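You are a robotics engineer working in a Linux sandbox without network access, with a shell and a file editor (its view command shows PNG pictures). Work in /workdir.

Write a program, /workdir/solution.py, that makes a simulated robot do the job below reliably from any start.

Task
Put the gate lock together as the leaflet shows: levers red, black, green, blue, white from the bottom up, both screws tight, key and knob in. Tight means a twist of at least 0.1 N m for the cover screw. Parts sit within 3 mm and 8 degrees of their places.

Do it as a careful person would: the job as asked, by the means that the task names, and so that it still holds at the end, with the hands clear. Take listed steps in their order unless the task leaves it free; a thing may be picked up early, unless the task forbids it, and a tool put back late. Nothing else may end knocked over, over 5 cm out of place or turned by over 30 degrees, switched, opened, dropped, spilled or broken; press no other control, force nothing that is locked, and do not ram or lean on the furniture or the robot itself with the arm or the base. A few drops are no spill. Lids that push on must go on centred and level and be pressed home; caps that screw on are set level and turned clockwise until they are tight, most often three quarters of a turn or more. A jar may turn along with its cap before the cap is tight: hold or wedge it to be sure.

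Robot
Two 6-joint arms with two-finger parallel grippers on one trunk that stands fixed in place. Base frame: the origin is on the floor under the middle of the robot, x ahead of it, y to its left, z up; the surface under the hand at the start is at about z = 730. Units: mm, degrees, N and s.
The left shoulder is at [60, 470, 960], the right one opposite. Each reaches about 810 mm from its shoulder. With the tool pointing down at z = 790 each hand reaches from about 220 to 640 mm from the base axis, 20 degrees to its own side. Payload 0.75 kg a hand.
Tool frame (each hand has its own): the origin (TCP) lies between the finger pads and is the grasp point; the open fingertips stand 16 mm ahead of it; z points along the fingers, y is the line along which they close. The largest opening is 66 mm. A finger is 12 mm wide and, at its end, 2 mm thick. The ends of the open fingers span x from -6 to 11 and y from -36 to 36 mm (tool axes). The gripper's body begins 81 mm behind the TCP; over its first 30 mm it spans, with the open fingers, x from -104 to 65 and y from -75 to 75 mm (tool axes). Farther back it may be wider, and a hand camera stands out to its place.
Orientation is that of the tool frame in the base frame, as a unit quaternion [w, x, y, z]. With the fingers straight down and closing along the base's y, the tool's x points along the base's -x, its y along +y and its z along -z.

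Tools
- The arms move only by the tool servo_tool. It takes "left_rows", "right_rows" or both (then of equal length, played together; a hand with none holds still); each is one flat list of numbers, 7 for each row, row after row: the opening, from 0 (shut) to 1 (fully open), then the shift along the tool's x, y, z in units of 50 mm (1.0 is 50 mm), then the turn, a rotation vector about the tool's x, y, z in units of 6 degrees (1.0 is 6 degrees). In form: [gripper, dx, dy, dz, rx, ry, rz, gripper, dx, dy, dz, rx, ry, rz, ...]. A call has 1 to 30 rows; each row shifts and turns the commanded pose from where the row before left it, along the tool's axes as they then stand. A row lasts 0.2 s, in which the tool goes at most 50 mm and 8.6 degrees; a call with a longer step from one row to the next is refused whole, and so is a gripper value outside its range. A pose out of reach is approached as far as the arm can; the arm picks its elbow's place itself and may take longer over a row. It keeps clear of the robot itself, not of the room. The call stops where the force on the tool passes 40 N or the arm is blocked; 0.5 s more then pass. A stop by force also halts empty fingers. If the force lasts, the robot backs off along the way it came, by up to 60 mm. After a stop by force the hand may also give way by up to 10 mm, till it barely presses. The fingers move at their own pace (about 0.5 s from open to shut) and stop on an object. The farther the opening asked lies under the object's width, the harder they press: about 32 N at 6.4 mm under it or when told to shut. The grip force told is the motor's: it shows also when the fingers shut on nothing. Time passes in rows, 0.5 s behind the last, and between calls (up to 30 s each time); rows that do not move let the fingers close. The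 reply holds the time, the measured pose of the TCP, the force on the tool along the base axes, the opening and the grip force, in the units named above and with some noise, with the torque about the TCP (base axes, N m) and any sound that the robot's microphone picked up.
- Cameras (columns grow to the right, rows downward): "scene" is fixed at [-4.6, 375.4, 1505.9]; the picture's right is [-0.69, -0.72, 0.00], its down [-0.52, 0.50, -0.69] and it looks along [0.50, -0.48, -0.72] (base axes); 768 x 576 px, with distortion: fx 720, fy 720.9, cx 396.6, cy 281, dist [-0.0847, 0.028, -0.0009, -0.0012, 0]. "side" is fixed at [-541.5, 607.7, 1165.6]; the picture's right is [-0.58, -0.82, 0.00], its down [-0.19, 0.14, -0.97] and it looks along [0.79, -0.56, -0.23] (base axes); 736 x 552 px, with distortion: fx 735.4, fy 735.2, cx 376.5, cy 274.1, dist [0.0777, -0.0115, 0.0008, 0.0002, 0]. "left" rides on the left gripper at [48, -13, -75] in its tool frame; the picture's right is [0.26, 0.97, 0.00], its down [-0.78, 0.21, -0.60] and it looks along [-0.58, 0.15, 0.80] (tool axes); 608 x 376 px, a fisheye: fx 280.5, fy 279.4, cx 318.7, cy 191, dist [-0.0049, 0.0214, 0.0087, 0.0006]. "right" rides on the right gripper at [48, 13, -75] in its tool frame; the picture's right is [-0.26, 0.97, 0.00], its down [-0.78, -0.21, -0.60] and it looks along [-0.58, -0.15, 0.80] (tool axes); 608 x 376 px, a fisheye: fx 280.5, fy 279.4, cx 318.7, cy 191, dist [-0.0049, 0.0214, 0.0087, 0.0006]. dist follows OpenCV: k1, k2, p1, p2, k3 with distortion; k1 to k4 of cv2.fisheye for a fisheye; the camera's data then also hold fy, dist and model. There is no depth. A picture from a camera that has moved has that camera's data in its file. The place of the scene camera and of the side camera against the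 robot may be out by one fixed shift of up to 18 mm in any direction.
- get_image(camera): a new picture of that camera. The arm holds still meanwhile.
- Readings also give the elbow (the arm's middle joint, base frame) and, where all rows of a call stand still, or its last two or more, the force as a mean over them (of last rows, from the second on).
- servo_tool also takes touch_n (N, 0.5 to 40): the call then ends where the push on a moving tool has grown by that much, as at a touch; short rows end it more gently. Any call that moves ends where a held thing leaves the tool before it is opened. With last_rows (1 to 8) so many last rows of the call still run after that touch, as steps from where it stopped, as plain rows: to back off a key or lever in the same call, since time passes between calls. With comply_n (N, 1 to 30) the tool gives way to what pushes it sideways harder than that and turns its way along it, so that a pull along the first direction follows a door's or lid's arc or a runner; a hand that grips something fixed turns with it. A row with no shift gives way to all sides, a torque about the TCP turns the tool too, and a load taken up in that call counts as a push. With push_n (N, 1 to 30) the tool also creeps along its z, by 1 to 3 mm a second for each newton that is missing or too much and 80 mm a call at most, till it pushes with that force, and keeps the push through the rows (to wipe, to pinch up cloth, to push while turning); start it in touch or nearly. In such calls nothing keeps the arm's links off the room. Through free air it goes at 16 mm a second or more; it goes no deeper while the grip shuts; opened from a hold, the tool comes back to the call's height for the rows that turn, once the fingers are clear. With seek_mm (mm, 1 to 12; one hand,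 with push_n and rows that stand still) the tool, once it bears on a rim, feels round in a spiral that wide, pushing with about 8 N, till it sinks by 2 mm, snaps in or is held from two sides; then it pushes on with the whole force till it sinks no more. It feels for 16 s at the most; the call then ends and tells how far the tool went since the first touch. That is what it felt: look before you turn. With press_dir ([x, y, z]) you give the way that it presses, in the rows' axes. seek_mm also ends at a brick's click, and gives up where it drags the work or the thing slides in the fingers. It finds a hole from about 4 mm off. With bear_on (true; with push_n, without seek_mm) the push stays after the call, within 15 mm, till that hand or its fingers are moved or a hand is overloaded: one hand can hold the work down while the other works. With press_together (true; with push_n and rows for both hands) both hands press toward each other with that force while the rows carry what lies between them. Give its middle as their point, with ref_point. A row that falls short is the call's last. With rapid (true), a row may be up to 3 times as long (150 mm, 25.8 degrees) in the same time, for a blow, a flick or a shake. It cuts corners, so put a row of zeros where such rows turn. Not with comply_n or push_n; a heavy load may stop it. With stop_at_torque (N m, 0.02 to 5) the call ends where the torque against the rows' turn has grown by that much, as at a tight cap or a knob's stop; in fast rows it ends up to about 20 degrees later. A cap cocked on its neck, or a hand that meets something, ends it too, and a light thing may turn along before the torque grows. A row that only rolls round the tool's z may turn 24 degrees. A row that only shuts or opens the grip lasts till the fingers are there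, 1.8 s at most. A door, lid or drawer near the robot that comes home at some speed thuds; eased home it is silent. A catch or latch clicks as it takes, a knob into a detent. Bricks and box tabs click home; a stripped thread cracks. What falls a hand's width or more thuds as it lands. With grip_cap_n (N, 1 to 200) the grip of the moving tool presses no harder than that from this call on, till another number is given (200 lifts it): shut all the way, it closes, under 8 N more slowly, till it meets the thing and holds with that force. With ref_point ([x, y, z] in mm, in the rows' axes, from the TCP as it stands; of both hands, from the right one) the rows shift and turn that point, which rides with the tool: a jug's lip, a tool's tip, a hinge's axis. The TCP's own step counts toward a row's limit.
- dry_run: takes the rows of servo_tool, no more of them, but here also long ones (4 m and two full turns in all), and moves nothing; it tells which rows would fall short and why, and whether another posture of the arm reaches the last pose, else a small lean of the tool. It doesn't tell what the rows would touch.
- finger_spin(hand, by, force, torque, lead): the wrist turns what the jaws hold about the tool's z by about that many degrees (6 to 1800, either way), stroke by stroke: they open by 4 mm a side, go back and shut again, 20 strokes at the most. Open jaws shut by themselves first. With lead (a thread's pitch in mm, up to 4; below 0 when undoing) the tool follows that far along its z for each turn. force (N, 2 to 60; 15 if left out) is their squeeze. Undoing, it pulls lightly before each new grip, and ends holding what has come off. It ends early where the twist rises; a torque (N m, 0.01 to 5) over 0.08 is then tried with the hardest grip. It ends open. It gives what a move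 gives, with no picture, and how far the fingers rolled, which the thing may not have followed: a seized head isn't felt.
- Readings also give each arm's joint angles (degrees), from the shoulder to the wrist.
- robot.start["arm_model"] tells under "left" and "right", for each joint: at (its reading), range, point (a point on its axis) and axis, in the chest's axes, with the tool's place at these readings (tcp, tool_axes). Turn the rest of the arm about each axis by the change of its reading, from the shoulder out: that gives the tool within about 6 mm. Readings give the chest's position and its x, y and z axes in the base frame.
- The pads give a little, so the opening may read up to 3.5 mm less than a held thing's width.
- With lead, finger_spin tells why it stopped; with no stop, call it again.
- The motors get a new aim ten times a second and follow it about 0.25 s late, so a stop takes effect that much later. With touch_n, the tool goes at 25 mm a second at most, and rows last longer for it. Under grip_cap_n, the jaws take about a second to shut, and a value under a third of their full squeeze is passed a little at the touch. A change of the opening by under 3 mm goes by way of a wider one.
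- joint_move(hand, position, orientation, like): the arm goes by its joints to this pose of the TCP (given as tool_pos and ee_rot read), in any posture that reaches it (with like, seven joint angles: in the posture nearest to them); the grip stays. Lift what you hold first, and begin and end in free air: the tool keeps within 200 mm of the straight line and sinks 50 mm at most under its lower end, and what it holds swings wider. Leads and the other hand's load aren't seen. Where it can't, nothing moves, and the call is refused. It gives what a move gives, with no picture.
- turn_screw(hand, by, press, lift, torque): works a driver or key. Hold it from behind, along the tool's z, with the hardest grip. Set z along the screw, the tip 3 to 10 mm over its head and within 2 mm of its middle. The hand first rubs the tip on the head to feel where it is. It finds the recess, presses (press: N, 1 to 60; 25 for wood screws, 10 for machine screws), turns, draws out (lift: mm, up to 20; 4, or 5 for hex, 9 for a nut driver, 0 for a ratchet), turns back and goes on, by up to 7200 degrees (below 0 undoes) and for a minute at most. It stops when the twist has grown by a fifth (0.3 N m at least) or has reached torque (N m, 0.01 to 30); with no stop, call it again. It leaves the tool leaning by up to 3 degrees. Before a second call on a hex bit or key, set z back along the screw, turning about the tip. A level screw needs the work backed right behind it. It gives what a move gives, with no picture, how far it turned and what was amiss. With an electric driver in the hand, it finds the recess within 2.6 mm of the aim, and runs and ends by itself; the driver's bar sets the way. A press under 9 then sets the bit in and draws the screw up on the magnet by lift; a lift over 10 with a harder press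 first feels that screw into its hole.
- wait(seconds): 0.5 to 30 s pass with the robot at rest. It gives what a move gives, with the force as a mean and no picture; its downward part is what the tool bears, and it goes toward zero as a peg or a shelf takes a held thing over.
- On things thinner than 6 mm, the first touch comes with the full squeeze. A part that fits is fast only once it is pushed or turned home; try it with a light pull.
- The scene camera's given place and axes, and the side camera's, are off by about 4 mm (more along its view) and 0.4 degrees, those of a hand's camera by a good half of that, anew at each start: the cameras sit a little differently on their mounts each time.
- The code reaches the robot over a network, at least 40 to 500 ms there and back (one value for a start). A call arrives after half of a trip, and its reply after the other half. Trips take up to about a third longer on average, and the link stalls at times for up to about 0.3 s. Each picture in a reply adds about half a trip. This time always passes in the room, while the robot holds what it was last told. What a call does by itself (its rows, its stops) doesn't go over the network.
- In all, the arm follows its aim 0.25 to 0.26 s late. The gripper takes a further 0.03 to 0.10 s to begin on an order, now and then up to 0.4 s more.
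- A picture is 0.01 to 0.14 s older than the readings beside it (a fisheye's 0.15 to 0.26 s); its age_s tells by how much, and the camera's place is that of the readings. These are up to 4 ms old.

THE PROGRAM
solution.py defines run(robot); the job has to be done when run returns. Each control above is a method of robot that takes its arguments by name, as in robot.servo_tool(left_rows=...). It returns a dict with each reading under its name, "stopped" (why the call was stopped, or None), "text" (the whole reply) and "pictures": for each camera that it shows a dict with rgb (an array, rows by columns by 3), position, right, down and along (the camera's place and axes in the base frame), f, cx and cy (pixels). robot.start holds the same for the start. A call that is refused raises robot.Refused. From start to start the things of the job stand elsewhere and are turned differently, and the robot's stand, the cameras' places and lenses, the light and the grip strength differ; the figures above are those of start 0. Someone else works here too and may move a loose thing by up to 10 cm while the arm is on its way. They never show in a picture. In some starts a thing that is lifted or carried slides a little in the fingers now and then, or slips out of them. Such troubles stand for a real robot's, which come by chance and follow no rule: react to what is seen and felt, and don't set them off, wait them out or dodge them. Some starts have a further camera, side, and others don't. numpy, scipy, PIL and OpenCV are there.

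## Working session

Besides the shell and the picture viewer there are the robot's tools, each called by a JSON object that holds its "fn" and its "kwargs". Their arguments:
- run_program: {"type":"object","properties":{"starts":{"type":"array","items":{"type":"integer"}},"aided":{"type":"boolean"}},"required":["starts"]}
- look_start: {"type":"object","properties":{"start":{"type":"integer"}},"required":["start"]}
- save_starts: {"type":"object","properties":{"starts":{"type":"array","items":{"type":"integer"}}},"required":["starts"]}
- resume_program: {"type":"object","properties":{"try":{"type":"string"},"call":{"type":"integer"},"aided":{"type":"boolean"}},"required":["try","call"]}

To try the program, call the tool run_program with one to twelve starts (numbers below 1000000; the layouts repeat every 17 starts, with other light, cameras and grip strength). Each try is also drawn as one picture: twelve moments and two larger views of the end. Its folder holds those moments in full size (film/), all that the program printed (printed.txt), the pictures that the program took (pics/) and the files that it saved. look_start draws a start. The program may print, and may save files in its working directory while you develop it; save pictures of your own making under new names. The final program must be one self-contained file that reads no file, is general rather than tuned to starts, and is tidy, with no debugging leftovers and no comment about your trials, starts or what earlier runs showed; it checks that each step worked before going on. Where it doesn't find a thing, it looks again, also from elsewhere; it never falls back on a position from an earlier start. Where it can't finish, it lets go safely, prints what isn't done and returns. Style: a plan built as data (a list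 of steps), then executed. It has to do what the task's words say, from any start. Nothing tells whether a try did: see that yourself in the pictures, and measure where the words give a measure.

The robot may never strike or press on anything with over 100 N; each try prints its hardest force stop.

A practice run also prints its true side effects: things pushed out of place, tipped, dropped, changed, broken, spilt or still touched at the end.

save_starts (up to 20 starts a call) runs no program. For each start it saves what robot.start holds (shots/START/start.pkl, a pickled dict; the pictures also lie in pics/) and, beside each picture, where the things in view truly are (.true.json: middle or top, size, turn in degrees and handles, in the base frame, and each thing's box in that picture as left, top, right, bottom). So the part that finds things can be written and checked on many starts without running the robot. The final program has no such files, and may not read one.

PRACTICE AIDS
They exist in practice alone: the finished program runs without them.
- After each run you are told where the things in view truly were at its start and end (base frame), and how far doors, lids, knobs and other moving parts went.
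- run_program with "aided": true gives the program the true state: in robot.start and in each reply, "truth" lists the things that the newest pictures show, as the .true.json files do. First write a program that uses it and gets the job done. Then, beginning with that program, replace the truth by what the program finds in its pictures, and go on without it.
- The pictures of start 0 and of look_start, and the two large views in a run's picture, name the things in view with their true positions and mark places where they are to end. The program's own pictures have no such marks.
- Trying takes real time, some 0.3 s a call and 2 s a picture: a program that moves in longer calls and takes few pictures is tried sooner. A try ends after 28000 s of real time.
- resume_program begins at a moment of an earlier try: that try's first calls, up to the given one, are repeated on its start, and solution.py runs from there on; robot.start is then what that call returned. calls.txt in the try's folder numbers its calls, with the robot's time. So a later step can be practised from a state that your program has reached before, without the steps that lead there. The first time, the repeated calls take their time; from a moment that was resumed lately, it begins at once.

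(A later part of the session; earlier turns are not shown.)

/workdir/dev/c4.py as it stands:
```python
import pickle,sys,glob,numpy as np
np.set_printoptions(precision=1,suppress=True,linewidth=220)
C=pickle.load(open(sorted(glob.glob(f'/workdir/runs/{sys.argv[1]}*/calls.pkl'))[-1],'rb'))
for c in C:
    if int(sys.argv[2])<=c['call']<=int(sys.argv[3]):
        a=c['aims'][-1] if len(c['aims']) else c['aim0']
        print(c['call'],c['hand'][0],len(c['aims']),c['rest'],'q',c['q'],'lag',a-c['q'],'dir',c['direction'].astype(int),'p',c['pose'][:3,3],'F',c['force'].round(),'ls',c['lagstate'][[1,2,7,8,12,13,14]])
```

```bash
cd /workdir; python3 dev/c4.py 035 1 195 | cut -c1-230 | awk 'NR%1==0' | sed -e 's/  */ /g' | head -150
```

```text
1 r 11 0 q [ -7.2 -11.9 127.5 0.5 63.8 -7.5] lag [ 0.7 0.2 -0.1 -0.6 -1. 1.1] dir [-1 -1 1 -1 -1 -1] p [ 327.2 -502.3 936.1] F [ 2. -0. 1.] ls [ 1. 1. -1.2 -0.8 0. 0. 0. ]
2 l 5 1 q [-43.6 39.9 49.3 -10.2 101. -44.4] lag [ 0. -0.4 -0.6 -0.4 0.4 -0.1] dir [-1 1 -1 -1 1 -1] p [400.5 98.4 962. ] F [-3. 4. -0.] ls [ 1. 1. -1.2 -0.8 0. 0. 0. ]
4 l 5 1 q [-33.1 34.5 59.1 -13.4 93.1 -63.2] lag [ 0.2 -1.9 0.2 -0.2 -0.1 -0. ] dir [ 1 -1 1 -1 -1 -1] p [450.1 160.8 960.8] F [ 4. -3. 0.] ls [ 1. 1. -1.2 -0.7 -7.7 3.7 0.9]
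6 l 4 1 q [-26.8 44.2 40.1 -0.3 95.7 -57. ] lag [ 0. -0.7 0.7 0.4 -0.7 0.1] dir [ 1 1 -1 1 1 1] p [550.7 220.7 963.2] F [-5. 3. -1.] ls [ 1. 1. -1.2 -0.7 -8. 4.5 0.3]
8 l 7 1 q [-22.4 4.9 104.9 -5.5 84. -21.3] lag [ 0.2 -1. 0. -0.1 0. 0.3] dir [ 1 -1 1 -1 -1 1] p [349. 330.2 959.1] F [ 2. -2. 1.] ls [ 1. 1. -1.2 -0.7 -8.2 7.2 -3.3]
10 l 4 0 q [ -6.4 -9.9 126.6 -0. 63.6 -6.4] lag [ 0.3 -1.3 0.9 0.4 -0.6 0.2] dir [ 1 -1 1 1 -1 1] p [332.7 439.3 931.5] F [2. 0. 0.] ls [ 1. 1. -1.2 -0.8 -10.4 6.2 -1. ]
11 r 12 1 q [57.2 39.6 51.1 12.5 97.3 57.7] lag [-0.2 0.7 -1.9 0.4 0.9 0.1] dir [ 1 1 -1 1 1 1] p [300.1 -18.3 956.6] F [-3. -4. -0.] ls [ 0.9 1. -1.1 -0.7 -4. -5.2 -6.7]
13 r 8 1 q [ 28.4 49.9 31.7 7.6 111.6 30.8] lag [ 0.1 -0.9 0.8 -0.1 -0.4 -0.1] dir [-1 1 -1 -1 1 -1] p [ 505.1 -201.7 958.3] F [-6. -3. -2.] ls [ 0.9 1. -1.1 -0.7 -6.9 -6.4 -2.7]
15 r 9 1 q [ 28.9 37.6 53.6 -7.7 101.1 -31.9] lag [ 0.2 -1.6 0. -0.4 -0. -0. ] dir [ 1 -1 1 -1 -1 -1] p [ 499.9 -257.5 961.1] F [5. 2. 0.] ls [ 0.8 1. -1.3 -0.7 -1.7 -1.8 -2.8]
17 r 6 1 q [ 8.8 23.2 77.5 -11.6 88.7 -49.6] lag [ 0.4 -0.7 -0.6 -0.4 0. 0.1] dir [-1 -1 1 -1 -1 -1] p [ 497.4 -442.9 963.4] F [ 4. 0. -0.] ls [ 0.7 1.1 -1.2 -0.7 -3.5 -6.3 -2.6]
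19 r 7 1 q [ -8.1 -17.1 129.4 -15.9 66.5 -91.8] lag [-0.3 -0.9 0.2 -0.9 -0. -0.3] dir [-1 -1 1 -1 -1 -1] p [ 304.2 -555.1 957.5] F [2. 1. 0.] ls [ 0.7 1.1 -1.2 -0.6 -5.1 -5.7 -3.9]
21 r 10 1 q [ 43.9 28. 103.8 -8.4 55.5 -40.7] lag [-0.3 0. -0.8 0.5 0.2 -0.4] dir [ 1 1 -1 1 -1 1] p [ 358.7 -212.5 800.1] F [-3. -1. 0.] ls [ 0.7 1.1 -1.3 -0.7 -11.1 -13.9 -3.6]
23 r 1 0 q [ 43.3 30.5 103.2 -7.5 53.8 -41.3] lag [-0.2 0.3 -1.1 0.2 0.1 -0. ] dir [-1 1 -1 1 -1 -1] p [ 360.6 -212.6 785.1] F [-2. -2. 0.] ls [ 0.7 1. -1.3 -0.8 -11.8 -8.9 -0.9]
24 r 1 0 q [ 43.1 32.3 103. -7.6 52.4 -41. ] lag [ 0.3 0.3 -1. -0.2 0. 0.4] dir [ 1 1 -1 -1 -1 1] p [ 362.4 -212.4 773.2] F [-2. -2. 1.] ls [ 0.7 1.1 -1.3 -0.8 -9.7 -7.8 -2. ]
25 r 1 0 q [ 43.2 33.6 102.7 -7.7 51.2 -40.6] lag [ 0.4 0.3 -0.8 -0.4 -0.1 0.5] dir [ 1 1 -1 -1 -1 1] p [ 362.6 -211.2 764.1] F [-2. -2. 1.] ls [ 0.7 1.1 -1.3 -0.8 -9.3 -7.7 -3.1]
26 r 1 0 q [ 43.4 34.4 102.8 -8.2 50.6 -39.9] lag [ 0.3 0.1 -0. -0.1 -0.2 0. ] dir [ 1 1 1 -1 -1 1] p [ 361.7 -211.1 758.1] F [ 0. -1. 0.] ls [ 0.7 1.1 -1.3 -0.8 -9.1 -8.5 -4.1]
27 r 0 1 q [ 43.5 34.4 102.8 -8.2 50.6 -39.9] lag [ 0.3 0.1 -0.1 -0.1 -0.2 0. ] dir [ 1 1 1 -1 -1 1] p [ 361.5 -211.1 757.9] F [-2. -1. 6.] ls [ 0.7 1. -1.3 -0.7 -9.3 -8. -3.9]
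28 r 4 1 q [ 43.6 29.4 101.9 -7.6 56.9 -40.8] lag [ 0. -2. -0.6 0.2 0.3 -0.3] dir [ 0 -1 -1 1 1 -1] p [ 361.7 -210.4 798.6] F [ 1. 0. -5.] ls [ 0.7 1. -1.3 -0.7 -9.3 -8. -3.9]
30 r 23 1 q [ 40. 32.6 90.5 12.4 51. 118.7] lag [-0.1 -0.1 -0.3 0. 0.2 0.2] dir [ 0 1 1 1 -1 -1] p [ 408.2 -131. 821.2] F [ 0. 0. -3.] ls [ 0.8 1.1 -1.3 -0.7 -9.7 -7.6 -1.9]
32 r 1 0 q [ 39.9 33.4 90.6 12.7 50.6 118.6] lag [-0.2 -0.2 -0.5 0.1 -0.4 0.1] dir [-1 1 0 1 -1 0] p [ 408.4 -130.9 814. ] F [-0. -1. -3.] ls [ 0.8 1.1 -1.3 -0.7 -10.8 -8. -2. ]
33 r 1 0 q [ 39.6 33.9 91.1 13.1 49.2 118. ] lag [-0. -0.1 -0.2 -0. -0. 0.2] dir [-1 1 1 1 -1 -1] p [ 409.6 -132.2 807.8] F [ 1. 0. -2.] ls [ 0.8 1.1 -1.3 -0.7 -9. -6.8 -2.8]
35 r 1 0 q [ 39.6 34.3 91. 13. 49. 118.2] lag [ 0.2 -0.1 -1. -0.1 -0.3 0.2] dir [ 1 1 -1 -1 -1 1] p [ 409.9 -132.1 804.5] F [-1. -2. -2.] ls [ 0.8 1.1 -1.3 -0.7 -9.3 -7.6 -3. ]
36 r 1 0 q [ 39.7 34.7 91.4 13.2 48.4 118. ] lag [ 0.1 -0.2 -0.2 0. -0. 0. ] dir [ 0 1 1 1 -1 -1] p [ 409. -132.3 800.2] F [ 1. -0. -2.] ls [ 0.8 1.1 -1.3 -0.7 -9.1 -7.4 -3.5]
37 r 0 18 q [ 39.6 38.7 91.8 14.3 44. 116.4] lag [ 0.1 -4.2 -0.7 -1.1 4.3 1.6] dir [ 0 1 1 1 -1 -1] p [ 409.1 -132.5 766.1] F [ 0. 0. -3.] ls [ 0.8 1.1 -1.3 -0.7 -8.7 -7.6 -3.3]
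38 r 0 3 q [ 39.6 39.1 91.8 14.4 43.5 116.2] lag [ 0.1 -0.6 -0.2 -0.2 0.5 0.3] dir [ 0 1 1 1 -1 -1] p [ 409.4 -132.3 762.9] F [-1. -1. 3.] ls [ 0.8 1.1 -1.3 -0.7 -8.7 -7.6 -3.3]
40 r 2 1 q [ 39.6 39. 91.9 14.4 44. 116.3] lag [ 0.1 -3. -0.3 -0.2 0.8 0.3] dir [ 0 -1 0 -1 1 1] p [ 408.4 -133.3 763.2] F [ 4. 5. -13.] ls [ 0.8 1.1 -1.3 -0.7 -8.7 -7.6 -3.3]
41 r 1 0 q [ 39.6 37.8 91.9 14.6 44.7 116.2] lag [-0.2 -2.4 -1.3 -0.4 1.2 0.6] dir [-1 -1 -1 0 1 1] p [ 408.5 -131.6 772.7] F [-0. 1. -4.] ls [ 0.8 1.1 -1.3 -0.7 -8.3 -6.6 5.1]
42 r 1 0 q [ 39.6 37.9 91.9 14.5 44.7 116.4] lag [-0.3 -0.3 -1.5 -0.4 0.6 0.4] dir [-1 1 -1 -1 -1 1] p [ 408.4 -132.2 771.8] F [-2. -1. -2.] ls [ 0.8 1.1 -1.3 -0.7 -7.8 -7.4 3.9]
43 r 1 0 q [ 39.5 38.6 91.7 14.5 44.6 116.4] lag [-0.3 -0.2 -1.6 -0. 0.4 0.1] dir [-1 1 -1 1 -1 -1] p [ 408.5 -132.7 767.3] F [-5. -1. -2.] ls [ 0.9 1.1 -1.4 -0.7 -6.5 -7.3 1.6]
44 r 0 3 q [ 39.6 38.9 91.6 14.5 44.3 116.3] lag [-0.4 -0.5 -1.5 -0.1 0.6 0.2] dir [-1 1 -1 1 -1 -1] p [ 408.6 -132.3 765. ] F [-6. -4. 2.] ls [ 0.9 1.1 -1.4 -0.7 -5.9 -6.4 0.7]
45 r 0 2 q [ 39.6 38.9 91.6 14.5 44.3 116.3] lag [-0.4 -0.2 -1.5 0. 0.4 0.1] dir [-1 1 -1 1 -1 -1] p [ 408.8 -132.2 765. ] F [-5. -4. 0.] ls [ 0.9 1.1 -1.4 -0.7 -5.9 -6.4 0.7]
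47 r 2 1 q [ 39.5 37.3 92.1 14.5 44.8 116. ] lag [-0.1 -2. -1.2 -0.3 1.5 0.8] dir [ 0 -1 0 -1 1 1] p [ 409.1 -132.3 775.7] F [ 4. 2. -6.] ls [ 0.9 1.1 -1.4 -0.7 -5.9 -6.4 0.7]
48 r 1 0 q [ 39.5 38.2 91.4 14.2 45.5 116.8] lag [ 0.1 -0.2 -1.6 -0.4 0.9 0.4] dir [ 1 1 -1 -1 1 1] p [ 408.8 -132.9 771.4] F [-1. -2. -2.] ls [ 0.9 1.1 -1.4 -0.7 -7.4 -5. 2.3]
49 r 1 0 q [ 39.7 38.6 91.7 14. 44.6 116.9] lag [-0. -0.2 -0.8 0. 0.9 -0.2] dir [ 1 1 1 0 -1 -1] p [ 408.4 -132.6 766.5] F [ 1. 1. -2.] ls [ 0.9 1.1 -1.4 -0.7 -7.5 -6.2 0.7]
50 r 1 0 q [ 39.5 38.8 91.6 14.3 44.6 116.4] lag [-0.2 -0.2 -1.7 -0. 1.2 0.1] dir [-1 1 -1 1 1 -1] p [ 408.8 -133.2 765.4] F [-3. -1. -3.] ls [ 0.9 1.1 -1.4 -0.7 -8.7 -6.4 1.6]
51 r 0 2 q [ 39.4 39.1 91.3 14.4 44.8 116.2] lag [-0.1 -0.5 -1.5 -0.1 1. 0.3] dir [-1 1 -1 1 1 -1] p [ 409.1 -133.4 764.1] F [-6. -6. 3.] ls [ 0.9 1.1 -1.4 -0.7 -8.8 -6.8 1.4]
52 r 0 2 q [ 39.4 39.1 91.3 14.4 44.8 116.2] lag [-0.2 -0.3 -1.5 -0.1 0.9 0.2] dir [-1 1 -1 1 1 -1] p [ 409.1 -133.4 764.1] F [-5. -4. 1.] ls [ 0.9 1.1 -1.4 -0.7 -8.8 -6.8 1.4]
54 r 2 1 q [ 39.7 37.8 91.5 14.3 45.9 116.6] lag [-0.3 -2. -1.2 -0.1 1.2 0. ] dir [ 0 -1 0 -1 1 1] p [ 407.1 -131.8 774.2] F [ 2. 2. -5.] ls [ 0.9 1.1 -1.4 -0.7 -8.8 -6.8 1.4]
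55 r 1 0 q [ 39.7 38.3 92. 14.5 44.6 116.1] lag [-0.4 -0.1 -1.1 -0.3 1.1 0.1] dir [-1 1 1 0 -1 -1] p [ 407.4 -132.1 768.6] F [-2. 0. -2.] ls [ 0.9 1.1 -1.4 -0.7 -8.8 -7.3 1.2]
56 r 1 0 q [ 39.6 38.9 91.1 14.4 45.7 116.3] lag [-0.5 -0.5 -1.4 -0.3 0.4 -0. ] dir [-1 1 -1 -1 1 0] p [ 407.3 -132.3 766.3] F [-5. -2. -3.] ls [ 0.9 1.1 -1.4 -0.7 -7.4 -7.3 1.9]
57 r 1 0 q [ 39.6 38.7 91.8 14.6 44.4 116. ] lag [-0.6 -1.9 -0.9 -0.3 0.7 0. ] dir [-1 -1 1 0 -1 -1] p [ 407.8 -132.2 765.5] F [ 2. 3. -6.] ls [ 0.9 1.1 -1.4 -0.7 -3.1 -5.7 0.7]
58 r 0 2 q [ 39.6 38.7 91.9 14.6 44.3 115.9] lag [-0.6 -1.9 -1. -0.3 0.8 0.1] dir [-1 -1 1 0 -1 -1] p [ 407.9 -132.3 765.4] F [-1. 2. -5.] ls [ 0.9 1.1 -1.4 -0.7 -2.2 -5.4 0.6]
60 r 2 1 q [ 39.6 37.9 92. 14.8 44.8 115.7] lag [-0.4 -2.5 -1.2 -0.5 1.6 0.5] dir [ 0 -1 0 -1 1 1] p [ 407.9 -131.6 771.9] F [ 2. 2. -7.] ls [ 0.9 1.1 -1.4 -0.7 -2.2 -5.4 0.6]
61 r 1 0 q [ 39.2 37.9 92.2 14.7 45.3 115.6] lag [-0.3 -0.5 -0.9 -0.7 1.3 0.9] dir [-1 1 1 -1 1 1] p [ 408. -136. 771.2] F [ 0. 2. -4.] ls [ 0.9 1.1 -1.4 -0.7 -2.2 -5.5 4.6]
62 r 1 0 q [ 39.3 38.3 92.2 14.5 44.8 116.1] lag [-0. -0.5 -1.4 -0.6 0.9 0.5] dir [ 1 1 0 -1 -1 1] p [ 407.7 -135.4 767.4] F [-2. -2. -2.] ls [ 0.9 1.1 -1.4 -0.7 -1.9 -5.3 2.9]
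63 r 1 0 q [ 39.4 38.5 92.2 14.4 44.4 116. ] lag [-0. -0.5 -1.4 -0.3 1.1 0.2] dir [ 1 1 0 0 -1 -1] p [ 408.2 -134.9 765.5] F [-2. -1. -2.] ls [ 0.9 1.1 -1.4 -0.7 -2. -5.7 2.5]
64 r 0 2 q [ 39.4 38.6 92.1 14.4 44.3 116. ] lag [-0.1 -0.6 -1.4 -0.3 1.1 0.2] dir [ 1 1 0 0 -1 -1] p [ 408.2 -134.8 765. ] F [-5. -5. 5.] ls [ 0.9 1.1 -1.4 -0.7 -2.5 -5.7 2.7]
65 r 0 1 q [ 39.5 38.6 92.1 14.1 44.3 116.3] lag [-0.2 -0.5 -1.4 0. 1. -0.1] dir [ 1 1 0 0 -1 -1] p [ 407.9 -134.8 764.9] F [ 1. -0. -1.] ls [ 0.9 1.1 -1.4 -0.7 -2.5 -5.7 2.7]
66 r 3 1 q [ 39.5 34.1 91.5 13.2 49.3 117.5] lag [-0.2 -1.9 -1.9 -0.6 1.6 0.8] dir [ 0 -1 -1 -1 1 1] p [ 408. -134.8 803.5] F [ 0. 0. -2.] ls [ 0.9 1.1 -1.4 -0.7 -2.5 -5.7 2.7]
68 r 12 0 q [ -6.5 -10.6 127.8 0.9 63.1 -6.1] lag [ 0.1 -1. -1.6 -0.7 2.2 0.2] dir [-1 -1 1 -1 1 -1] p [ 329. -498.2 928.5] F [ 1. 1. -1.] ls [ 0.9 1.1 -1.4 -0.7 -2.3 -5.4 3.8]
69 l 11 1 q [-34. 46.9 73.3 3.5 38.2 -5.3] lag [ 0.5 0.3 -1.1 -0.3 0.2 0.5] dir [ 0 1 1 0 -1 0] p [556.6 154.9 786.5] F [-2. 1. 1.] ls [ 1. 1. -1.2 -0.7 -9.8 6.2 -2.9]
71 l 1 0 q [-33.2 49.1 70.9 3. 37.7 -4.1] lag [ 0.2 0.2 -1. -0.2 -0.2 0.3] dir [ 1 1 -1 -1 -1 1] p [567.7 155.7 777.6] F [-3. 1. 1.] ls [ 1. 0.9 -1.2 -0.7 -4.6 2.5 -1.7]
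72 l 1 0 q [-33.2 50.5 70.8 3. 36.4 -4. ] lag [ 0.3 0.1 -0. -0.3 -0.4 0.4] dir [ 1 1 1 -1 -1 1] p [567.6 155.9 765.1] F [-1. 1. 2.] ls [ 1. 0.8 -1.2 -0.7 -5.9 4.8 -2.4]
73 l 1 0 q [-33. 51.4 71. 3. 35.2 -3.9] lag [ 0.2 0.2 -0. -0.2 -0.3 0.4] dir [ 1 1 1 0 -1 1] p [568.1 157.7 756. ] F [0. 0. 1.] ls [ 1. 0.9 -1.2 -0.7 -6.5 5. -2.4]
74 l 1 0 q [-33. 52. 71. 3. 35. -3.5] lag [-0.2 0.2 -0.1 -0.2 -0.7 -0.1] dir [-1 1 1 0 -1 0] p [566.8 158.6 750.2] F [-2. 1. 3.] ls [ 1. 0.9 -1.2 -0.7 -7.4 5.4 -2.5]
75 l 0 1 q [-33. 52. 71. 3. 34.9 -3.7] lag [-0.2 0.2 -0.1 -0.2 -0.6 0.1] dir [-1 1 1 0 -1 0] p [567. 158.5 750.2] F [-3. 3. 6.] ls [ 1. 0.9 -1.2 -0.7 -7. 4.9 -3.5]
76 l 4 1 q [-33. 47.7 70.6 2.5 40.3 -3.1] lag [ 0. -2.2 0.1 0.2 -0.5 -0.4] dir [ 0 -1 0 -1 1 0] p [566.1 157.9 791.3] F [-1. -1. -2.] ls [ 1. 0.9 -1.2 -0.7 -7. 4.9 -3.5]
78 l 11 1 q [-56.8 55.7 52.9 -16. 55.6 50.9] lag [ 0.4 -0.3 0.7 -0.6 -0.4 0.4] dir [ 0 1 1 -1 -1 1] p [367.2 -69.4 802.1] F [-0. -0. 0.] ls [ 1.1 0.9 -1.2 -0.7 -5.9 5.7 -4.4]
80 l 1 0 q [-56.3 56.8 52.4 -15.8 55.1 50.6] lag [ 0.2 -0.3 -0.1 -0.3 -0.5 0.3] dir [ 1 1 -1 1 -1 -1] p [371.4 -66.9 792.9] F [-2. 3. 0.] ls [ 1.1 1. -1.3 -0.7 -11.1 8. -2.8]
81 l 1 0 q [-56.3 57.2 52.3 -15.9 54.7 51. ] lag [ 0.2 -0.1 0.5 -0.5 -0.6 0.4] dir [ 1 1 0 -1 -1 1] p [372.1 -67.6 789.6] F [-0. -1. 1.] ls [ 1.1 0.9 -1.3 -0.7 -10.4 8.7 -2.9]
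83 l 1 0 q [-56.3 57.6 52.5 -15.5 53.9 50.9] lag [-0.3 -0. -0.2 -0. 0.1 -0.2] dir [-1 1 0 1 -1 -1] p [372.9 -66.8 784.3] F [-1. 2. 0.] ls [ 1.1 0.9 -1.3 -0.7 -9.7 8.1 -3.3]
84 l 1 0 q [-56.5 58. 52.3 -15.2 54.4 50.4] lag [-0.2 -0. -0.6 -0.3 -0.1 0.2] dir [-1 1 -1 1 1 -1] p [371. -65.9 781.3] F [-3. 4. 0.] ls [ 1.1 0.9 -1.3 -0.7 -10.3 8.6 -2.7]
85 l 1 0 q [-56.5 58.4 51.8 -15.2 54.4 50.4] lag [ 0. -0.2 -0.2 -0.6 -0.6 0.6] dir [ 0 1 -1 -1 -1 1] p [371.6 -66.9 779.2] F [-2. 3. 1.] ls [ 1.1 1. -1.3 -0.7 -9.6 7.3 -3. ]
86 l 0 11 q [-56.6 60.9 51.4 -15.8 52.5 51.4] lag [ 0.1 -2.6 0.2 -0.1 1.3 -0.4] dir [ 0 1 -1 -1 -1 1] p [371.1 -68. 757.2] F [-2. 4. 1.] ls [ 1.1 1. -1.3 -0.7 -9.6 6.9 -3.3]
87 l 0 1 q [-56.4 61. 51.3 -15.7 52.3 51.3] lag [-0.2 -0.3 -0.1 -0.5 -0.6 0.2] dir [ 0 1 -1 -1 -1 1] p [372.8 -67.4 756.6] F [-2. 3. 1.] ls [ 1.1 1. -1.3 -0.7 -9.6 6.9 -3.3]
88 l 3 1 q [-56.5 57. 50.7 -14.7 56.3 50.1] lag [ 0. -2.2 0.2 -0.5 -0.3 -0.1] dir [ 0 -1 -1 1 1 -1] p [374.1 -69. 799.1] F [ 2. -2. -2.] ls [ 1.1 1. -1.3 -0.7 -9.6 6.9 -3.3]
90 l 8 1 q [-27.1 32.1 100. -26.3 41. 82.2] lag [-0.2 -1.7 0.3 0.3 -0. -0.6] dir [ 1 -1 1 -1 -1 1] p [447.9 211.4 797.3] F [ 3. -2. -1.] ls [ 1. 0.9 -1.2 -0.7 -13.2 7.2 -3. ]
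92 l 1 0 q [-27.8 32.8 100.2 -25.7 39.7 80.9] lag [-0.2 0.2 0.3 -0.3 -0.2 0.2] dir [-1 1 1 -1 -1 -1] p [445.4 207.8 790. ] F [-1. 0. 2.] ls [ 1. 0.9 -1.2 -0.7 -13.6 7. -0. ]
93 l 1 0 q [-27.7 34.6 100.2 -26.3 38.6 82.3] lag [ 0.2 0.1 -0. -0.9 -0.7 0.7] dir [ 1 1 0 -1 -1 1] p [444.7 209.8 776. ] F [-2. 1. 1.] ls [ 1. 0.9 -1.2 -0.7 -12.7 6.5 -0.9]
94 l 1 0 q [-27.5 36. 100.1 -27.1 37.4 83.4] lag [ 0.1 -0. 0.2 -1.1 -0.7 0.8] dir [ 1 1 0 -1 -1 1] p [445.8 210.5 765.6] F [-1. 1. 1.] ls [ 1. 0.9 -1.2 -0.7 -11.7 3.9 -1.3]
95 l 1 0 q [-27.4 36.4 100.1 -28.5 36.9 84.7] lag [-0. 0.2 0.7 -0.4 -0.9 0.3] dir [ 1 1 1 -1 -1 1] p [447.1 209.2 763.4] F [-1. 0. 4.] ls [ 1. 0.9 -1.2 -0.7 -11.6 1.6 -0.9]
96 l 1 0 q [-27.4 36.5 100.1 -28.5 36.5 84.6] lag [-0.3 0.2 0.7 -0.2 -0.7 0.2] dir [-1 1 1 1 -1 -1] p [447.6 208.9 763.1] F [-1. 2. 11.] ls [ 1. 0.9 -1.2 -0.7 -12. 2.9 -2.1]
97 l 1 0 q [-27.4 36.4 100.1 -28.5 36.5 84.9] lag [-0.3 0.3 0.4 -0.1 -0.5 -0.1] dir [-1 1 0 1 0 0] p [447.7 208.8 763.5] F [-3. 2. 8.] ls [ 1. 0.9 -1.2 -0.7 -13.2 4.9 -2.9]
98 l 0 1 q [-27.5 36.4 100.1 -28.5 36.6 84.6] lag [-0.3 0.3 0.5 -0.1 -0.6 0.2] dir [-1 1 0 1 0 0] p [447.4 208.2 763.6] F [-2. 1. 5.] ls [ 1. 0.9 -1.2 -0.7 -13.3 5.3 -3.2]
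99 l 4 1 q [-27.7 30.7 100.1 -25.2 41.2 80.4] lag [ 0. -1.5 -0.5 0.1 0.5 -0.3] dir [ 0 -1 -1 1 1 -1] p [446.7 207.3 806.7] F [ 3. -1. -2.] ls [ 1. 0.9 -1.2 -0.7 -13.3 5.3 -3.2]
101 l 7 1 q [-54.1 50.1 61.9 -11.5 50.1 36. ] lag [ 0.2 0.4 -1.5 -0.1 0.3 -0.3] dir [-1 1 -1 1 1 -1] p [394.5 -34.7 810. ] F [-1. 3. -0.] ls [ 1.1 0.9 -1.2 -0.7 -15.3 5.1 -0.5]
103 l 1 0 q [-53.3 51.4 60.6 -10.8 49.9 35.7] lag [ 0.2 0.2 -1. -0.3 -0.6 0.1] dir [ 1 1 -1 1 -1 -1] p [405.1 -32.4 803.9] F [-2. 3. -1.] ls [ 1. 1. -1.2 -0.7 -6.3 1.6 -1.8]
104 l 1 0 q [-53.5 51.8 61.3 -11. 48.4 36.1] lag [-0.2 0.4 -0.5 -0.6 -0.1 0.1] dir [-1 1 1 -1 -1 1] p [404. -33. 797.3] F [ 0. 0. -0.] ls [ 1. 1. -1.2 -0.7 -7.4 1. -2.9]
106 l 1 0 q [-53.5 52.7 60.1 -11.8 49.5 36.6] lag [-0.2 0.2 -1.1 -0.6 0.2 0.1] dir [-1 1 -1 -1 1 1] p [401.7 -35.3 793.9] F [-2. 3. 0.] ls [ 1. 1. -1.2 -0.7 -8.8 1.1 -2.6]
107 l 1 0 q [-53.5 53.1 60.1 -11.9 49.8 36.6] lag [-0.3 -0. -0. -0.5 -0.7 0.2] dir [-1 1 1 -1 -1 1] p [400.3 -34.2 789.3] F [-1. 2. -0.] ls [ 1. 1. -1.2 -0.7 -9.8 1.7 -2.4]
108 l 1 0 q [-53.7 53.2 60. -11.8 49.5 36.8] lag [-0.2 -1.9 0.2 -0.5 -0.9 0.1] dir [-1 -1 1 0 -1 1] p [399.7 -35.7 789.5] F [-0. -1. -3.] ls [ 1. 0.9 -1.2 -0.7 -8.8 0.8 -2.9]
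109 l 0 16 q [-53.8 53.8 60. -12.1 46.7 37.1] lag [-0. -2.6 0.2 -0.2 1.9 -0.2] dir [-1 -1 1 0 -1 1] p [403.9 -42.2 785.8] F [-1. 2. 4.] ls [ 1. 0.9 -1.2 -0.7 -8.2 0.1 -3.4]
110 l 0 14 q [-53.8 53.8 59.9 -12.2 46.7 37.1] lag [-0.1 -0.5 -3.2 0.1 3.2 -0.7] dir [-1 -1 1 0 -1 1] p [403.9 -42.4 785.8] F [-1. 2. 4.] ls [ 1. 0.9 -1.2 -0.7 -8.2 0.1 -3.4]
111 l 3 1 q [-53.8 52.2 61.8 -12.3 46.2 37.4] lag [ 0. -2.5 -3.2 0.4 3. -1.2] dir [ 0 -1 -1 1 1 -1] p [401.4 -39.6 792.5] F [ 2. -2. -2.] ls [ 1. 0.9 -1.2 -0.7 -8.2 0.1 -3.4]
113 l 2 0 q [-51.6 46.7 74.7 -27.1 33.7 52.1] lag [ 0. -2.9 -2.2 1.4 2.5 -2.2] dir [ 1 -1 1 -1 -1 1] p [400.4 -29.9 798.2] F [ 3. -4. -3.] ls [ 1.1 1. -1.2 -0.7 -4.4 -6.4 10.3]
114 l 1 0 q [-51.5 47. 74.7 -27.8 33.7 52.9] lag [-0.2 -0.6 -3.6 2.2 3. -2.9] dir [ 0 1 -1 1 1 0] p [399.5 -30.4 796.6] F [-2. 3. -1.] ls [ 1.1 0.9 -1.2 -0.8 -5.5 -5.6 14.4]
116 l 1 0 q [-51.7 47.4 74.4 -27.9 32.9 53.1] lag [-0.2 -0.6 -3.4 1.5 2.7 -2.4] dir [-1 1 -1 -1 -1 1] p [400.7 -32.1 793.9] F [-3. 2. 2.] ls [ 1.1 0.9 -1.2 -0.8 -5.5 -4.4 15.1]
117 l 1 0 q [-51.7 47.8 74.4 -28.1 33. 53.5] lag [ 0.2 -0.7 -3.4 1.5 3. -2.5] dir [ 1 1 -1 -1 1 1] p [400. -31.8 790.4] F [-3. 2. 0.] ls [ 1.1 0.9 -1.2 -0.8 -6. -3.5 15.6]
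118 l 1 0 q [-51.6 48.3 74.1 -28.2 33. 53.8] lag [ 0.2 -0.8 -3.3 1.4 2.8 -2.6] dir [ 1 1 -1 -1 1 1] p [400.8 -31.4 787.2] F [-3. 3. 1.] ls [ 1.1 0.9 -1.2 -0.8 -5.8 -3.8 16.3]
119 l 0 15 q [-51.5 52. 73.3 -31.3 30.3 57.2] lag [ 0.1 -4.6 -2.5 4.6 5.6 -6. ] dir [ 1 1 -1 -1 1 1] p [401.8 -32.6 756.9] F [-5. 7. 7.] ls [ 1.1 0.9 -1.2 -0.8 -5.7 -5.4 16.9]
120 l 0 1 q [-51.5 52. 73.4 -31.3 30.3 57.4] lag [ 0.1 -1.1 -3. 2.5 2.8 -3.6] dir [ 1 1 -1 -1 1 1] p [401.6 -32.8 757. ] F [ 1. -2. -0.] ls [ 1.1 0.9 -1.2 -0.8 -5.7 -5.4 16.9]
121 l 3 1 q [-51.4 47.3 74.2 -28.5 33.7 54. ] lag [-0.1 -2.4 -3. 2.3 3.2 -3.3] dir [ 0 -1 1 1 1 -1] p [401.3 -31.5 796.5] F [ 1. -4. -2.] ls [ 1.1 0.9 -1.2 -0.8 -5.7 -5.4 16.9]
123 l 7 1 q [-44.7 16.1 127.9 -19.3 26.8 62.3] lag [ 0. -3.5 -2.6 3.2 4.8 -3.8] dir [ 1 -1 1 1 -1 1] p [288. 205.8 796.1] F [ 1. -2. -2.] ls [ 1.1 0.9 -1.2 -0.8 -4.9 -5.5 17.1]
125 l 1 0 q [-44.5 17.9 127.8 -19.7 25.6 62.9] lag [ 0.1 -2.3 -3.3 3.2 4.8 -3.9] dir [ 1 1 -1 -1 -1 1] p [290.4 206.7 786.3] F [-2. 1. 2.] ls [ 1.1 0.9 -1.2 -0.8 -2.6 -4.9 21. ]
126 l 1 0 q [-44.4 20. 127.8 -20.9 23.5 64.2] lag [ 0.1 -2.4 -3. 3.4 4.8 -3.9] dir [ 1 1 -1 -1 -1 1] p [291.6 206.9 774.6] F [-1. 2. 1.] ls [ 1.1 0.9 -1.1 -0.8 -1.7 -4.9 21.1]
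127 l 1 0 q [-44.4 21.7 127.6 -21.8 22.4 65.4] lag [-0.1 -2.5 -2.4 3.3 4.4 -3.8] dir [ 0 1 0 -1 -1 1] p [291.9 206.9 766. ] F [-1. 1. 0.] ls [ 1.1 0.9 -1.1 -0.8 -2.1 -4.9 21.3]
128 l 1 0 q [-44.4 22.4 127.7 -23. 21.2 66.8] lag [-0. -2.4 -2. 3.7 4.6 -4.2] dir [ 0 1 1 -1 -1 1] p [292.9 206.2 762. ] F [-0. 0. 5.] ls [ 1.1 0.9 -1.1 -0.8 -2. -5.6 21.3]
129 l 1 0 q [-44.4 22.4 127.6 -22.7 21.3 66.2] lag [ 0. -2.3 -2.2 3.2 4.9 -3.4] dir [ 0 1 0 -1 1 1] p [292.9 206.4 762.1] F [-1. 0. 4.] ls [ 1.1 1. -1.1 -0.8 -4. -4.9 21.3]
130 l 1 0 q [-44.1 22.5 127.6 -24.2 21.5 68.3] lag [-0.3 -2.3 -2. 4.4 4.7 -5.2] dir [ 0 1 1 -1 1 1] p [293.1 206.4 761.9] F [-2. 3. 11.] ls [ 1.1 1. -1.1 -0.8 -4.5 -5.2 21.3]
131 l 0 1 q [-44. 22.5 127.6 -24.3 21.4 68.5] lag [-0.4 -2.3 -1.9 4.5 4.8 -5.4] dir [ 0 1 1 -1 1 1] p [294. 206.5 762.1] F [0. 0. 8.] ls [ 1.1 1. -1.1 -0.8 -5.5 -3.6 20.5]
132 l 4 1 q [-43.6 15.1 126.5 -18.1 29.7 62.2] lag [-0.5 -3.5 -2.9 2.6 4.4 -3.8] dir [ 0 -1 -1 1 1 -1] p [295.9 206.4 806.6] F [ 0. 0. -3.] ls [ 1.1 1. -1.1 -0.8 -5.5 -3.6 20.5]
134 l 7 1 q [-55. 55.8 49.2 -5.4 62.6 29.7] lag [ 0.1 0.5 -6. 0.1 4.6 -0.6] dir [-1 1 -1 1 1 -1] p [400.1 -37. 810.5] F [-3. 5. -0.] ls [ 1.1 1. -1.1 -0.8 -4.4 -4.6 20.1]
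136 l 1 0 q [-54.8 56.1 50.1 -5.4 60.9 30.1] lag [ 0.1 0.4 -5.1 0.2 4.4 -0.6] dir [ 0 1 1 1 -1 1] p [403. -36. 803.] F [ 0. 0. -0.] ls [ 1.1 1. -1.1 -0.8 -1.8 -4.5 19.1]
137 l 1 0 q [-54.8 56.5 50.6 -5.4 60.1 30.1] lag [-0.2 0.5 -5.3 0.2 4.6 -0.7] dir [-1 1 1 1 -1 0] p [403. -34.9 796.2] F [0. 0. 0.] ls [ 1.1 1. -1.1 -0.8 -2. -3.7 19.3]
139 l 1 0 q [-54.8 57.3 49.4 -5.9 61.3 30.1] lag [-0. 0.5 -6.1 -0.1 4.8 -0.4] dir [-1 1 -1 -1 1 1] p [401.2 -35.8 793.9] F [-4. 4. -1.] ls [ 1.1 1. -1.1 -0.8 -2.8 -3.8 19.6]
140 l 1 0 q [-54.6 57.6 49.3 -6.1 61. 30.6] lag [ 0.1 0.5 -5.5 0. 4.4 -0.6] dir [ 1 1 0 -1 -1 1] p [402.5 -35.6 792.1] F [-1. 2. 1.] ls [ 1.1 1. -1.1 -0.8 -2.3 -2.9 19.3]
141 l 1 0 q [-54.7 58. 49.5 -5.9 60.8 30.4] lag [-0.2 0.3 -5.2 0.1 4.3 -0.7] dir [-1 1 1 1 -1 -1] p [401.5 -34.5 786.9] F [-0. 2. 0.] ls [ 1.1 1. -1.1 -0.8 -2.2 -3. 19. ]
142 l 0 13 q [-54.7 58.2 49.4 -5.9 60.6 30.4] lag [-0.1 0.1 -5.1 0.1 4.5 -0.7] dir [-1 1 1 1 -1 -1] p [401.7 -35.2 785.5] F [-2. 3. 2.] ls [ 1.1 1. -1.1 -0.8 -1.8 -4.3 19.3]
143 l 0 12 q [-54.7 58.2 49.4 -5.9 60.6 30.4] lag [-0.1 0.4 -5.4 0.1 4.6 -0.7] dir [-1 1 1 1 -1 -1] p [401.8 -35.4 785.4] F [-1. 3. 4.] ls [ 1.1 1. -1.1 -0.8 -1.8 -4.3 19.3]
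144 l 3 1 q [-54.7 55.3 49.3 -5.5 62.6 29.7] lag [ 0.1 -0.6 -7.2 -0. 5.7 -0.5] dir [ 0 -1 -1 1 1 -1] p [402.8 -36.2 814.3] F [ 3. -4. -2.] ls [ 1.1 1. -1.1 -0.8 -1.8 -4.3 19.3]
146 l 1 0 q [-54.7 55.6 51.4 -5.5 60.6 30.4] lag [-0.2 1.5 -7. 0. 5.2 -0.5] dir [-1 1 1 1 -1 1] p [400.9 -32.3 800.5] F [ 1. -2. -0.] ls [ 1. 0.9 -1.1 -0.8 -6.1 1.1 17.7]
147 l 1 0 q [-54.8 56.8 50.2 -5.5 60.4 30.3] lag [-0.3 1.1 -7.3 -0.1 5.1 -0.6] dir [-1 1 -1 0 -1 0] p [402.3 -35.7 795.3] F [-2. 4. 0.] ls [ 1. 0.9 -1.1 -0.8 -5.1 -3. 18.4]
149 l 1 0 q [-54.8 57.4 49.5 -5.6 60.6 30.4] lag [-0.3 1.2 -7.6 0. 5.8 -0.8] dir [-1 1 -1 0 1 -1] p [402.5 -36.6 792.7] F [-3. 4. -0.] ls [ 1. 0.9 -1.1 -0.8 -5.1 -3. 19. ]
150 l 0 15 q [-54.9 58.5 49.2 -5.6 59.7 30.3] lag [-0.2 0. -7.2 0. 6.7 -0.7] dir [-1 1 -1 0 1 -1] p [402.7 -38.1 783.1] F [-0. 1. 4.] ls [ 1. 0.9 -1.1 -0.8 -5.3 -2.6 19.7]
151 l 0 11 q [-54.9 58.6 49.2 -5.6 59.7 30.3] lag [-0.2 1.2 -7.7 -0. 6. -0.7] dir [-1 1 -1 0 1 -1] p [402.6 -38.1 782.8] F [-3. 5. 5.] ls [ 1. 0.9 -1.1 -0.8 -5.3 -2.6 19.7]
152 l 3 1 q [-54.8 56.2 49.4 -5.6 62.1 30.4] lag [-0.2 -0.4 -9. 0.3 6.6 -1.3] dir [ 0 -1 -1 1 1 -1] p [402. -35.8 805.5] F [ 0. -0. -2.] ls [ 1. 0.9 -1.1 -0.8 -5.3 -2.6 19.7]
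154 l 1 0 q [-54. 54.1 54.5 -8.3 56.4 33.2] lag [-0.1 -1.5 -6. 0.2 4.9 -1.1] dir [ 1 -1 1 -1 -1 1] p [403.4 -35.3 802.9] F [ 4. -5. -2.] ls [ 1. 0.9 -1.1 -0.8 -3.2 -6.9 23.4]
155 l 1 0 q [-54.2 54.4 55.3 -8.4 55. 33.6] lag [-0.4 0.4 -6. 0.1 5.3 -1.2] dir [-1 1 1 -1 -1 1] p [402.6 -36.4 796.8] F [ 1. 0. -1.] ls [ 1. 0.9 -1.1 -0.8 -3.5 -7.7 23.1]
157 l 1 0 q [-54.2 54.5 56.1 -8.4 54.4 33.6] lag [-0.5 -0.5 -6.3 0.6 5.4 -1.8] dir [-1 0 1 1 -1 -1] p [400.7 -34.7 792.2] F [ 1. -3. -0.] ls [ 1. 0.9 -1.1 -0.8 -5. -7.3 23.9]
158 l 1 0 q [-54.2 54.5 56.1 -8.3 54.3 33.1] lag [-0.3 0.7 -7.2 0.5 5.2 -1.3] dir [ 0 1 -1 1 -1 -1] p [401.2 -34.6 791.7] F [-3. 4. 1.] ls [ 1. 0.9 -1.1 -0.8 -4.7 -7.9 23.8]
159 l 1 0 q [-54.2 55.1 55.7 -8.3 54.2 33.4] lag [-0.5 0.5 -6.8 0.4 5.1 -1.3] dir [-1 1 -1 0 -1 1] p [401.7 -35.1 788.1] F [-2. 4. -0.] ls [ 1. 0.9 -1.1 -0.8 -3.6 -8.1 23.2]
160 l 0 14 q [-54.3 58.1 55.3 -8.4 51.3 33.6] lag [-0.3 -2.5 -6.5 0.5 7.9 -1.5] dir [-1 1 -1 0 -1 1] p [402.3 -36.9 760.6] F [-5. 9. 6.] ls [ 1. 0.9 -1.1 -0.8 -3.7 -8.3 23. ]
161 l 0 1 q [-54.4 58.2 55.2 -8.4 50.9 33.6] lag [-0.4 0.1 -6.5 0.3 5.6 -1.1] dir [-1 1 -1 0 -1 1] p [403.1 -38. 760.3] F [-2. 2. 1.] ls [ 1. 0.9 -1.1 -0.8 -3.7 -8.3 23. ]
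162 l 3 1 q [-54.4 53.8 55.6 -7.9 54.1 32.8] lag [-0.3 -0.7 -8.1 0.6 6.8 -1.6] dir [ 0 -1 -1 1 1 -1] p [403.5 -38.8 802. ] F [ 3. -3. -1.] ls [ 1. 0.9 -1.1 -0.8 -3.7 -8.3 23. ]
164 l 7 1 q [-27.1 39.7 82.9 -12.8 51.2 69.5] lag [-1.1 -2.6 -3.8 0.7 4.5 -2.1] dir [ 1 -1 1 -1 -1 1] p [500.2 210. 799.1] F [ 4. -1. -0.] ls [ 1. 0.9 -1.1 -0.8 -6.7 -4.7 23.8]
166 l 1 0 q [-27.7 40.9 83.7 -13.3 49. 70. ] lag [-1.2 -1.1 -3.8 1.1 4.7 -2.5] dir [-1 1 1 -1 -1 1] p [497.4 205.2 785.8] F [ 0. -1. 1.] ls [ 1. 0.9 -1.1 -0.8 -7.6 -7.4 25.8]
167 l 1 0 q [-27.7 42.5 83.5 -13.5 48.2 70.6] lag [-0.7 -1.6 -3.8 1. 4.2 -2.7] dir [ 1 1 0 -1 -1 1] p [496.2 205.6 772.2] F [-2. 2. 1.] ls [ 1. 0.9 -1.1 -0.8 -6.3 -6.7 26.5]
168 l 1 0 q [-27.7 43.1 84. -13.9 46.6 70.9] lag [-0.7 -1.5 -3.4 1.2 4.6 -2.7] dir [ 1 1 1 -1 -1 1] p [497.2 205.8 765.2] F [ 0. -0. 1.] ls [ 1. 0.9 -1.1 -0.8 -4.9 -6.9 26.6]
169 l 1 0 q [-27.6 43.6 83.5 -13.9 46.5 71. ] lag [-0.6 -1.5 -3.7 1.3 4.2 -2.6] dir [ 1 1 -1 0 -1 1] p [499. 205.3 763.1] F [-2. 0. 6.] ls [ 1. 0.9 -1.1 -0.8 -3.6 -6.8 26.8]
170 l 1 0 q [-27.5 43.6 83.6 -14.1 46. 71. ] lag [-0.7 -1.4 -3. 1.5 4.5 -2.7] dir [ 1 1 1 0 -1 0] p [500. 205.6 763. ] F [ 0. 0. 11.] ls [ 1. 0.9 -1.1 -0.8 -3.9 -6.5 26.4]
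171 l 1 0 q [-27.5 43.6 83.7 -14.1 46.1 71. ] lag [-0.8 -1.4 -3. 1.6 4.9 -2.6] dir [0 1 1 1 1 0] p [499.8 205.7 763. ] F [ 2. -1. 8.] ls [ 1. 0.9 -1.1 -0.8 -6.3 -5.6 26.7]
172 l 0 1 q [-27.5 43.6 83.5 -14.1 46.6 71.2] lag [-0.8 -1.4 -2.8 1.6 4.4 -2.8] dir [0 1 1 1 1 0] p [498.7 205.9 763.1] F [-1. -0. 6.] ls [ 1. 0.9 -1.1 -0.8 -8.3 -3.1 26.4]
173 l 4 1 q [-27.6 38.9 83.1 -12.7 52. 69.4] lag [-0.8 -2.9 -4.8 1.1 5.1 -2.8] dir [ 0 -1 -1 1 1 -1] p [497. 206.5 804.9] F [ 0. -0. -2.] ls [ 1. 0.9 -1.1 -0.8 -8.3 -3.1 26.4]
175 l 7 1 q [-55.2 55.3 49.7 -5.2 63.2 30.1] lag [ -0.2 2.3 -10.6 0.2 7.3 -1.1] dir [-1 1 -1 1 1 -1] p [397.6 -35.2 811.4] F [ 1. -1. -1.] ls [ 1. 1. -1.1 -0.8 -5.8 -7. 27.6]
177 l 1 0 q [-54.7 56.8 48.7 -5.1 62.2 30.2] lag [ -0.2 2.7 -11.6 0.2 7.6 -1. ] dir [ 1 1 -1 1 -1 0] p [404.9 -35.2 802.4] F [-3. 4. 0.] ls [ 1. 1. -1.1 -0.8 0.2 -11.8 25.1]
178 l 1 0 q [-54.8 57.8 47.8 -5.2 61.9 29.9] lag [ -0.5 2.3 -10.8 -0. 7.4 -0.8] dir [-1 1 -1 -1 -1 0] p [404.9 -38.4 797. ] F [-3. 4. 0.] ls [ 1. 1. -1.1 -0.8 -1.6 -13.4 25.5]
180 l 1 0 q [-54.8 58.8 47.4 -5.7 62.7 30.6] lag [-0.4 1.7 -9.4 -0.1 6.9 -1.1] dir [-1 1 1 -1 0 1] p [401.1 -36.7 788.6] F [-2. 4. -1.] ls [ 1. 1. -1.1 -0.9 -3.1 -12.3 25.8]
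181 l 1 0 q [-54.9 58.3 47.9 -5.7 61.9 30.5] lag [-0.3 -0. -9.6 0. 7.1 -0.9] dir [ 0 -1 1 0 -1 1] p [402.2 -37.8 790.9] F [ 4. -5. -2.] ls [ 1. 0.9 -1.1 -0.9 -3.2 -12.1 27. ]
182 l 0 13 q [-54.8 58.9 48.2 -5.7 58.8 30.7] lag [-0.3 -0.5 -9.9 0. 10.2 -1.1] dir [ 0 -1 1 0 -1 1] p [407.1 -43.4 785.7] F [-3. 4. 6.] ls [ 1. 0.9 -1.1 -0.9 -3. -12. 26.8]
183 l 0 11 q [-54.9 58.9 48.2 -5.7 58.9 30.7] lag [ -0.2 3. -16. 0.1 12.7 -1.3] dir [ 0 -1 1 0 -1 1] p [407. -43.4 785.7] F [-1. 2. 3.] ls [ 1. 0.9 -1.1 -0.9 -3. -12. 26.8]
184 l 3 1 q [-54.9 54.8 51.6 -5.7 58.8 30.5] lag [ -0.2 1.5 -16.5 0.5 12.8 -1.7] dir [ 0 -1 -1 1 1 -1] p [404. -39.5 809.7] F [ 3. -4. -2.] ls [ 1. 0.9 -1.1 -0.9 -3. -12. 26.8]
185 r 0 1 q [ -6.8 -11.2 128.2 0.8 63.4 -6.4] lag [ 0.4 -0.4 -2. -0.6 1.8 0.5] dir [-1 -1 1 -1 1 -1] p [ 325.8 -499.1 929.8] F [ 1. 1. -1.] ls [ 0.9 1.1 -1.4 -0.7 -5.6 -9. 5.7]
186 l 2 1 q [-54.8 56.9 51.6 -5.9 59.8 30.7] lag [ -0.3 2.3 -15.3 0.4 12. -1.5] dir [ 0 1 -1 1 1 -1] p [398.4 -32.4 787.1] F [-4. 5. 0.] ls [ 1. 0.9 -1.1 -0.9 -3. -12. 26.8]
187 l 3 1 q [-54.9 53.2 54.4 -5.8 60. 30. ] lag [ -0.2 0.8 -15.3 0.3 12.3 -1.2] dir [ 0 -1 -1 1 1 -1] p [395.7 -29.1 810.2] F [ 4. -4. -2.] ls [ 1. 0.9 -1.1 -0.9 -3. -12. 26.8]
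188 l 2 1 q [-54.9 57. 51.3 -5.8 59.7 30.6] lag [ -0.2 2.1 -15. 0.3 12.1 -1.2] dir [ 0 1 -1 1 1 1] p [399.2 -33.8 787.5] F [-3. 5. -0.] ls [ 1. 0.9 -1.1 -0.9 -3. -12. 26.8]
189 l 3 1 q [-54.9 53.3 53.5 -5.7 60.3 30. ] lag [ -0.1 0.9 -14.9 0.4 12. -1.3] dir [ 0 -1 -1 1 1 -1] p [397. -31.6 813.3] F [ 3. -5. -3.] ls [ 1. 0.9 -1.1 -0.9 -3. -12. 26.8]
190 l 2 1 q [-54.9 56.5 52. -5.8 59.5 30.7] lag [ -0.1 2.7 -15.7 0.3 12.3 -1.3] dir [ 1 1 -1 1 1 1] p [398.5 -32.6 788.9] F [-3. 4. 1.] ls [ 1. 0.9 -1.1 -0.9 -3. -12. 26.8]
191 l 3 1 q [-54.9 52.2 55.5 -5.7 59.4 30.2] lag [ -0.2 1.5 -16.1 0.4 12.6 -1.4] dir [ 0 -1 -1 1 1 -1] p [395.1 -28.2 814.4] F [ 4. -4. -2.] ls [ 1. 0.9 -1.1 -0.9 -3. -12. 26.8]
192 l 2 1 q [-54.9 56.7 51.8 -5.7 59.6 30.6] lag [ -0.2 2.4 -15.5 0.2 12.2 -1.2] dir [ 0 1 -1 1 1 1] p [398.5 -32.7 787.9] F [-4. 4. 0.] ls [ 1. 0.9 -1.1 -0.9 -3. -12. 26.8]
193 l 3 1 q [-55. 53. 54.4 -5.6 60.2 30. ] lag [ -0.1 0.9 -15.2 0.3 11.9 -1.3] dir [ 0 -1 -1 1 1 -1] p [395.2 -28.9 811.8] F [ 2. -4. -2.] ls [ 1. 0.9 -1.1 -0.9 -3. -12. 26.8]
```

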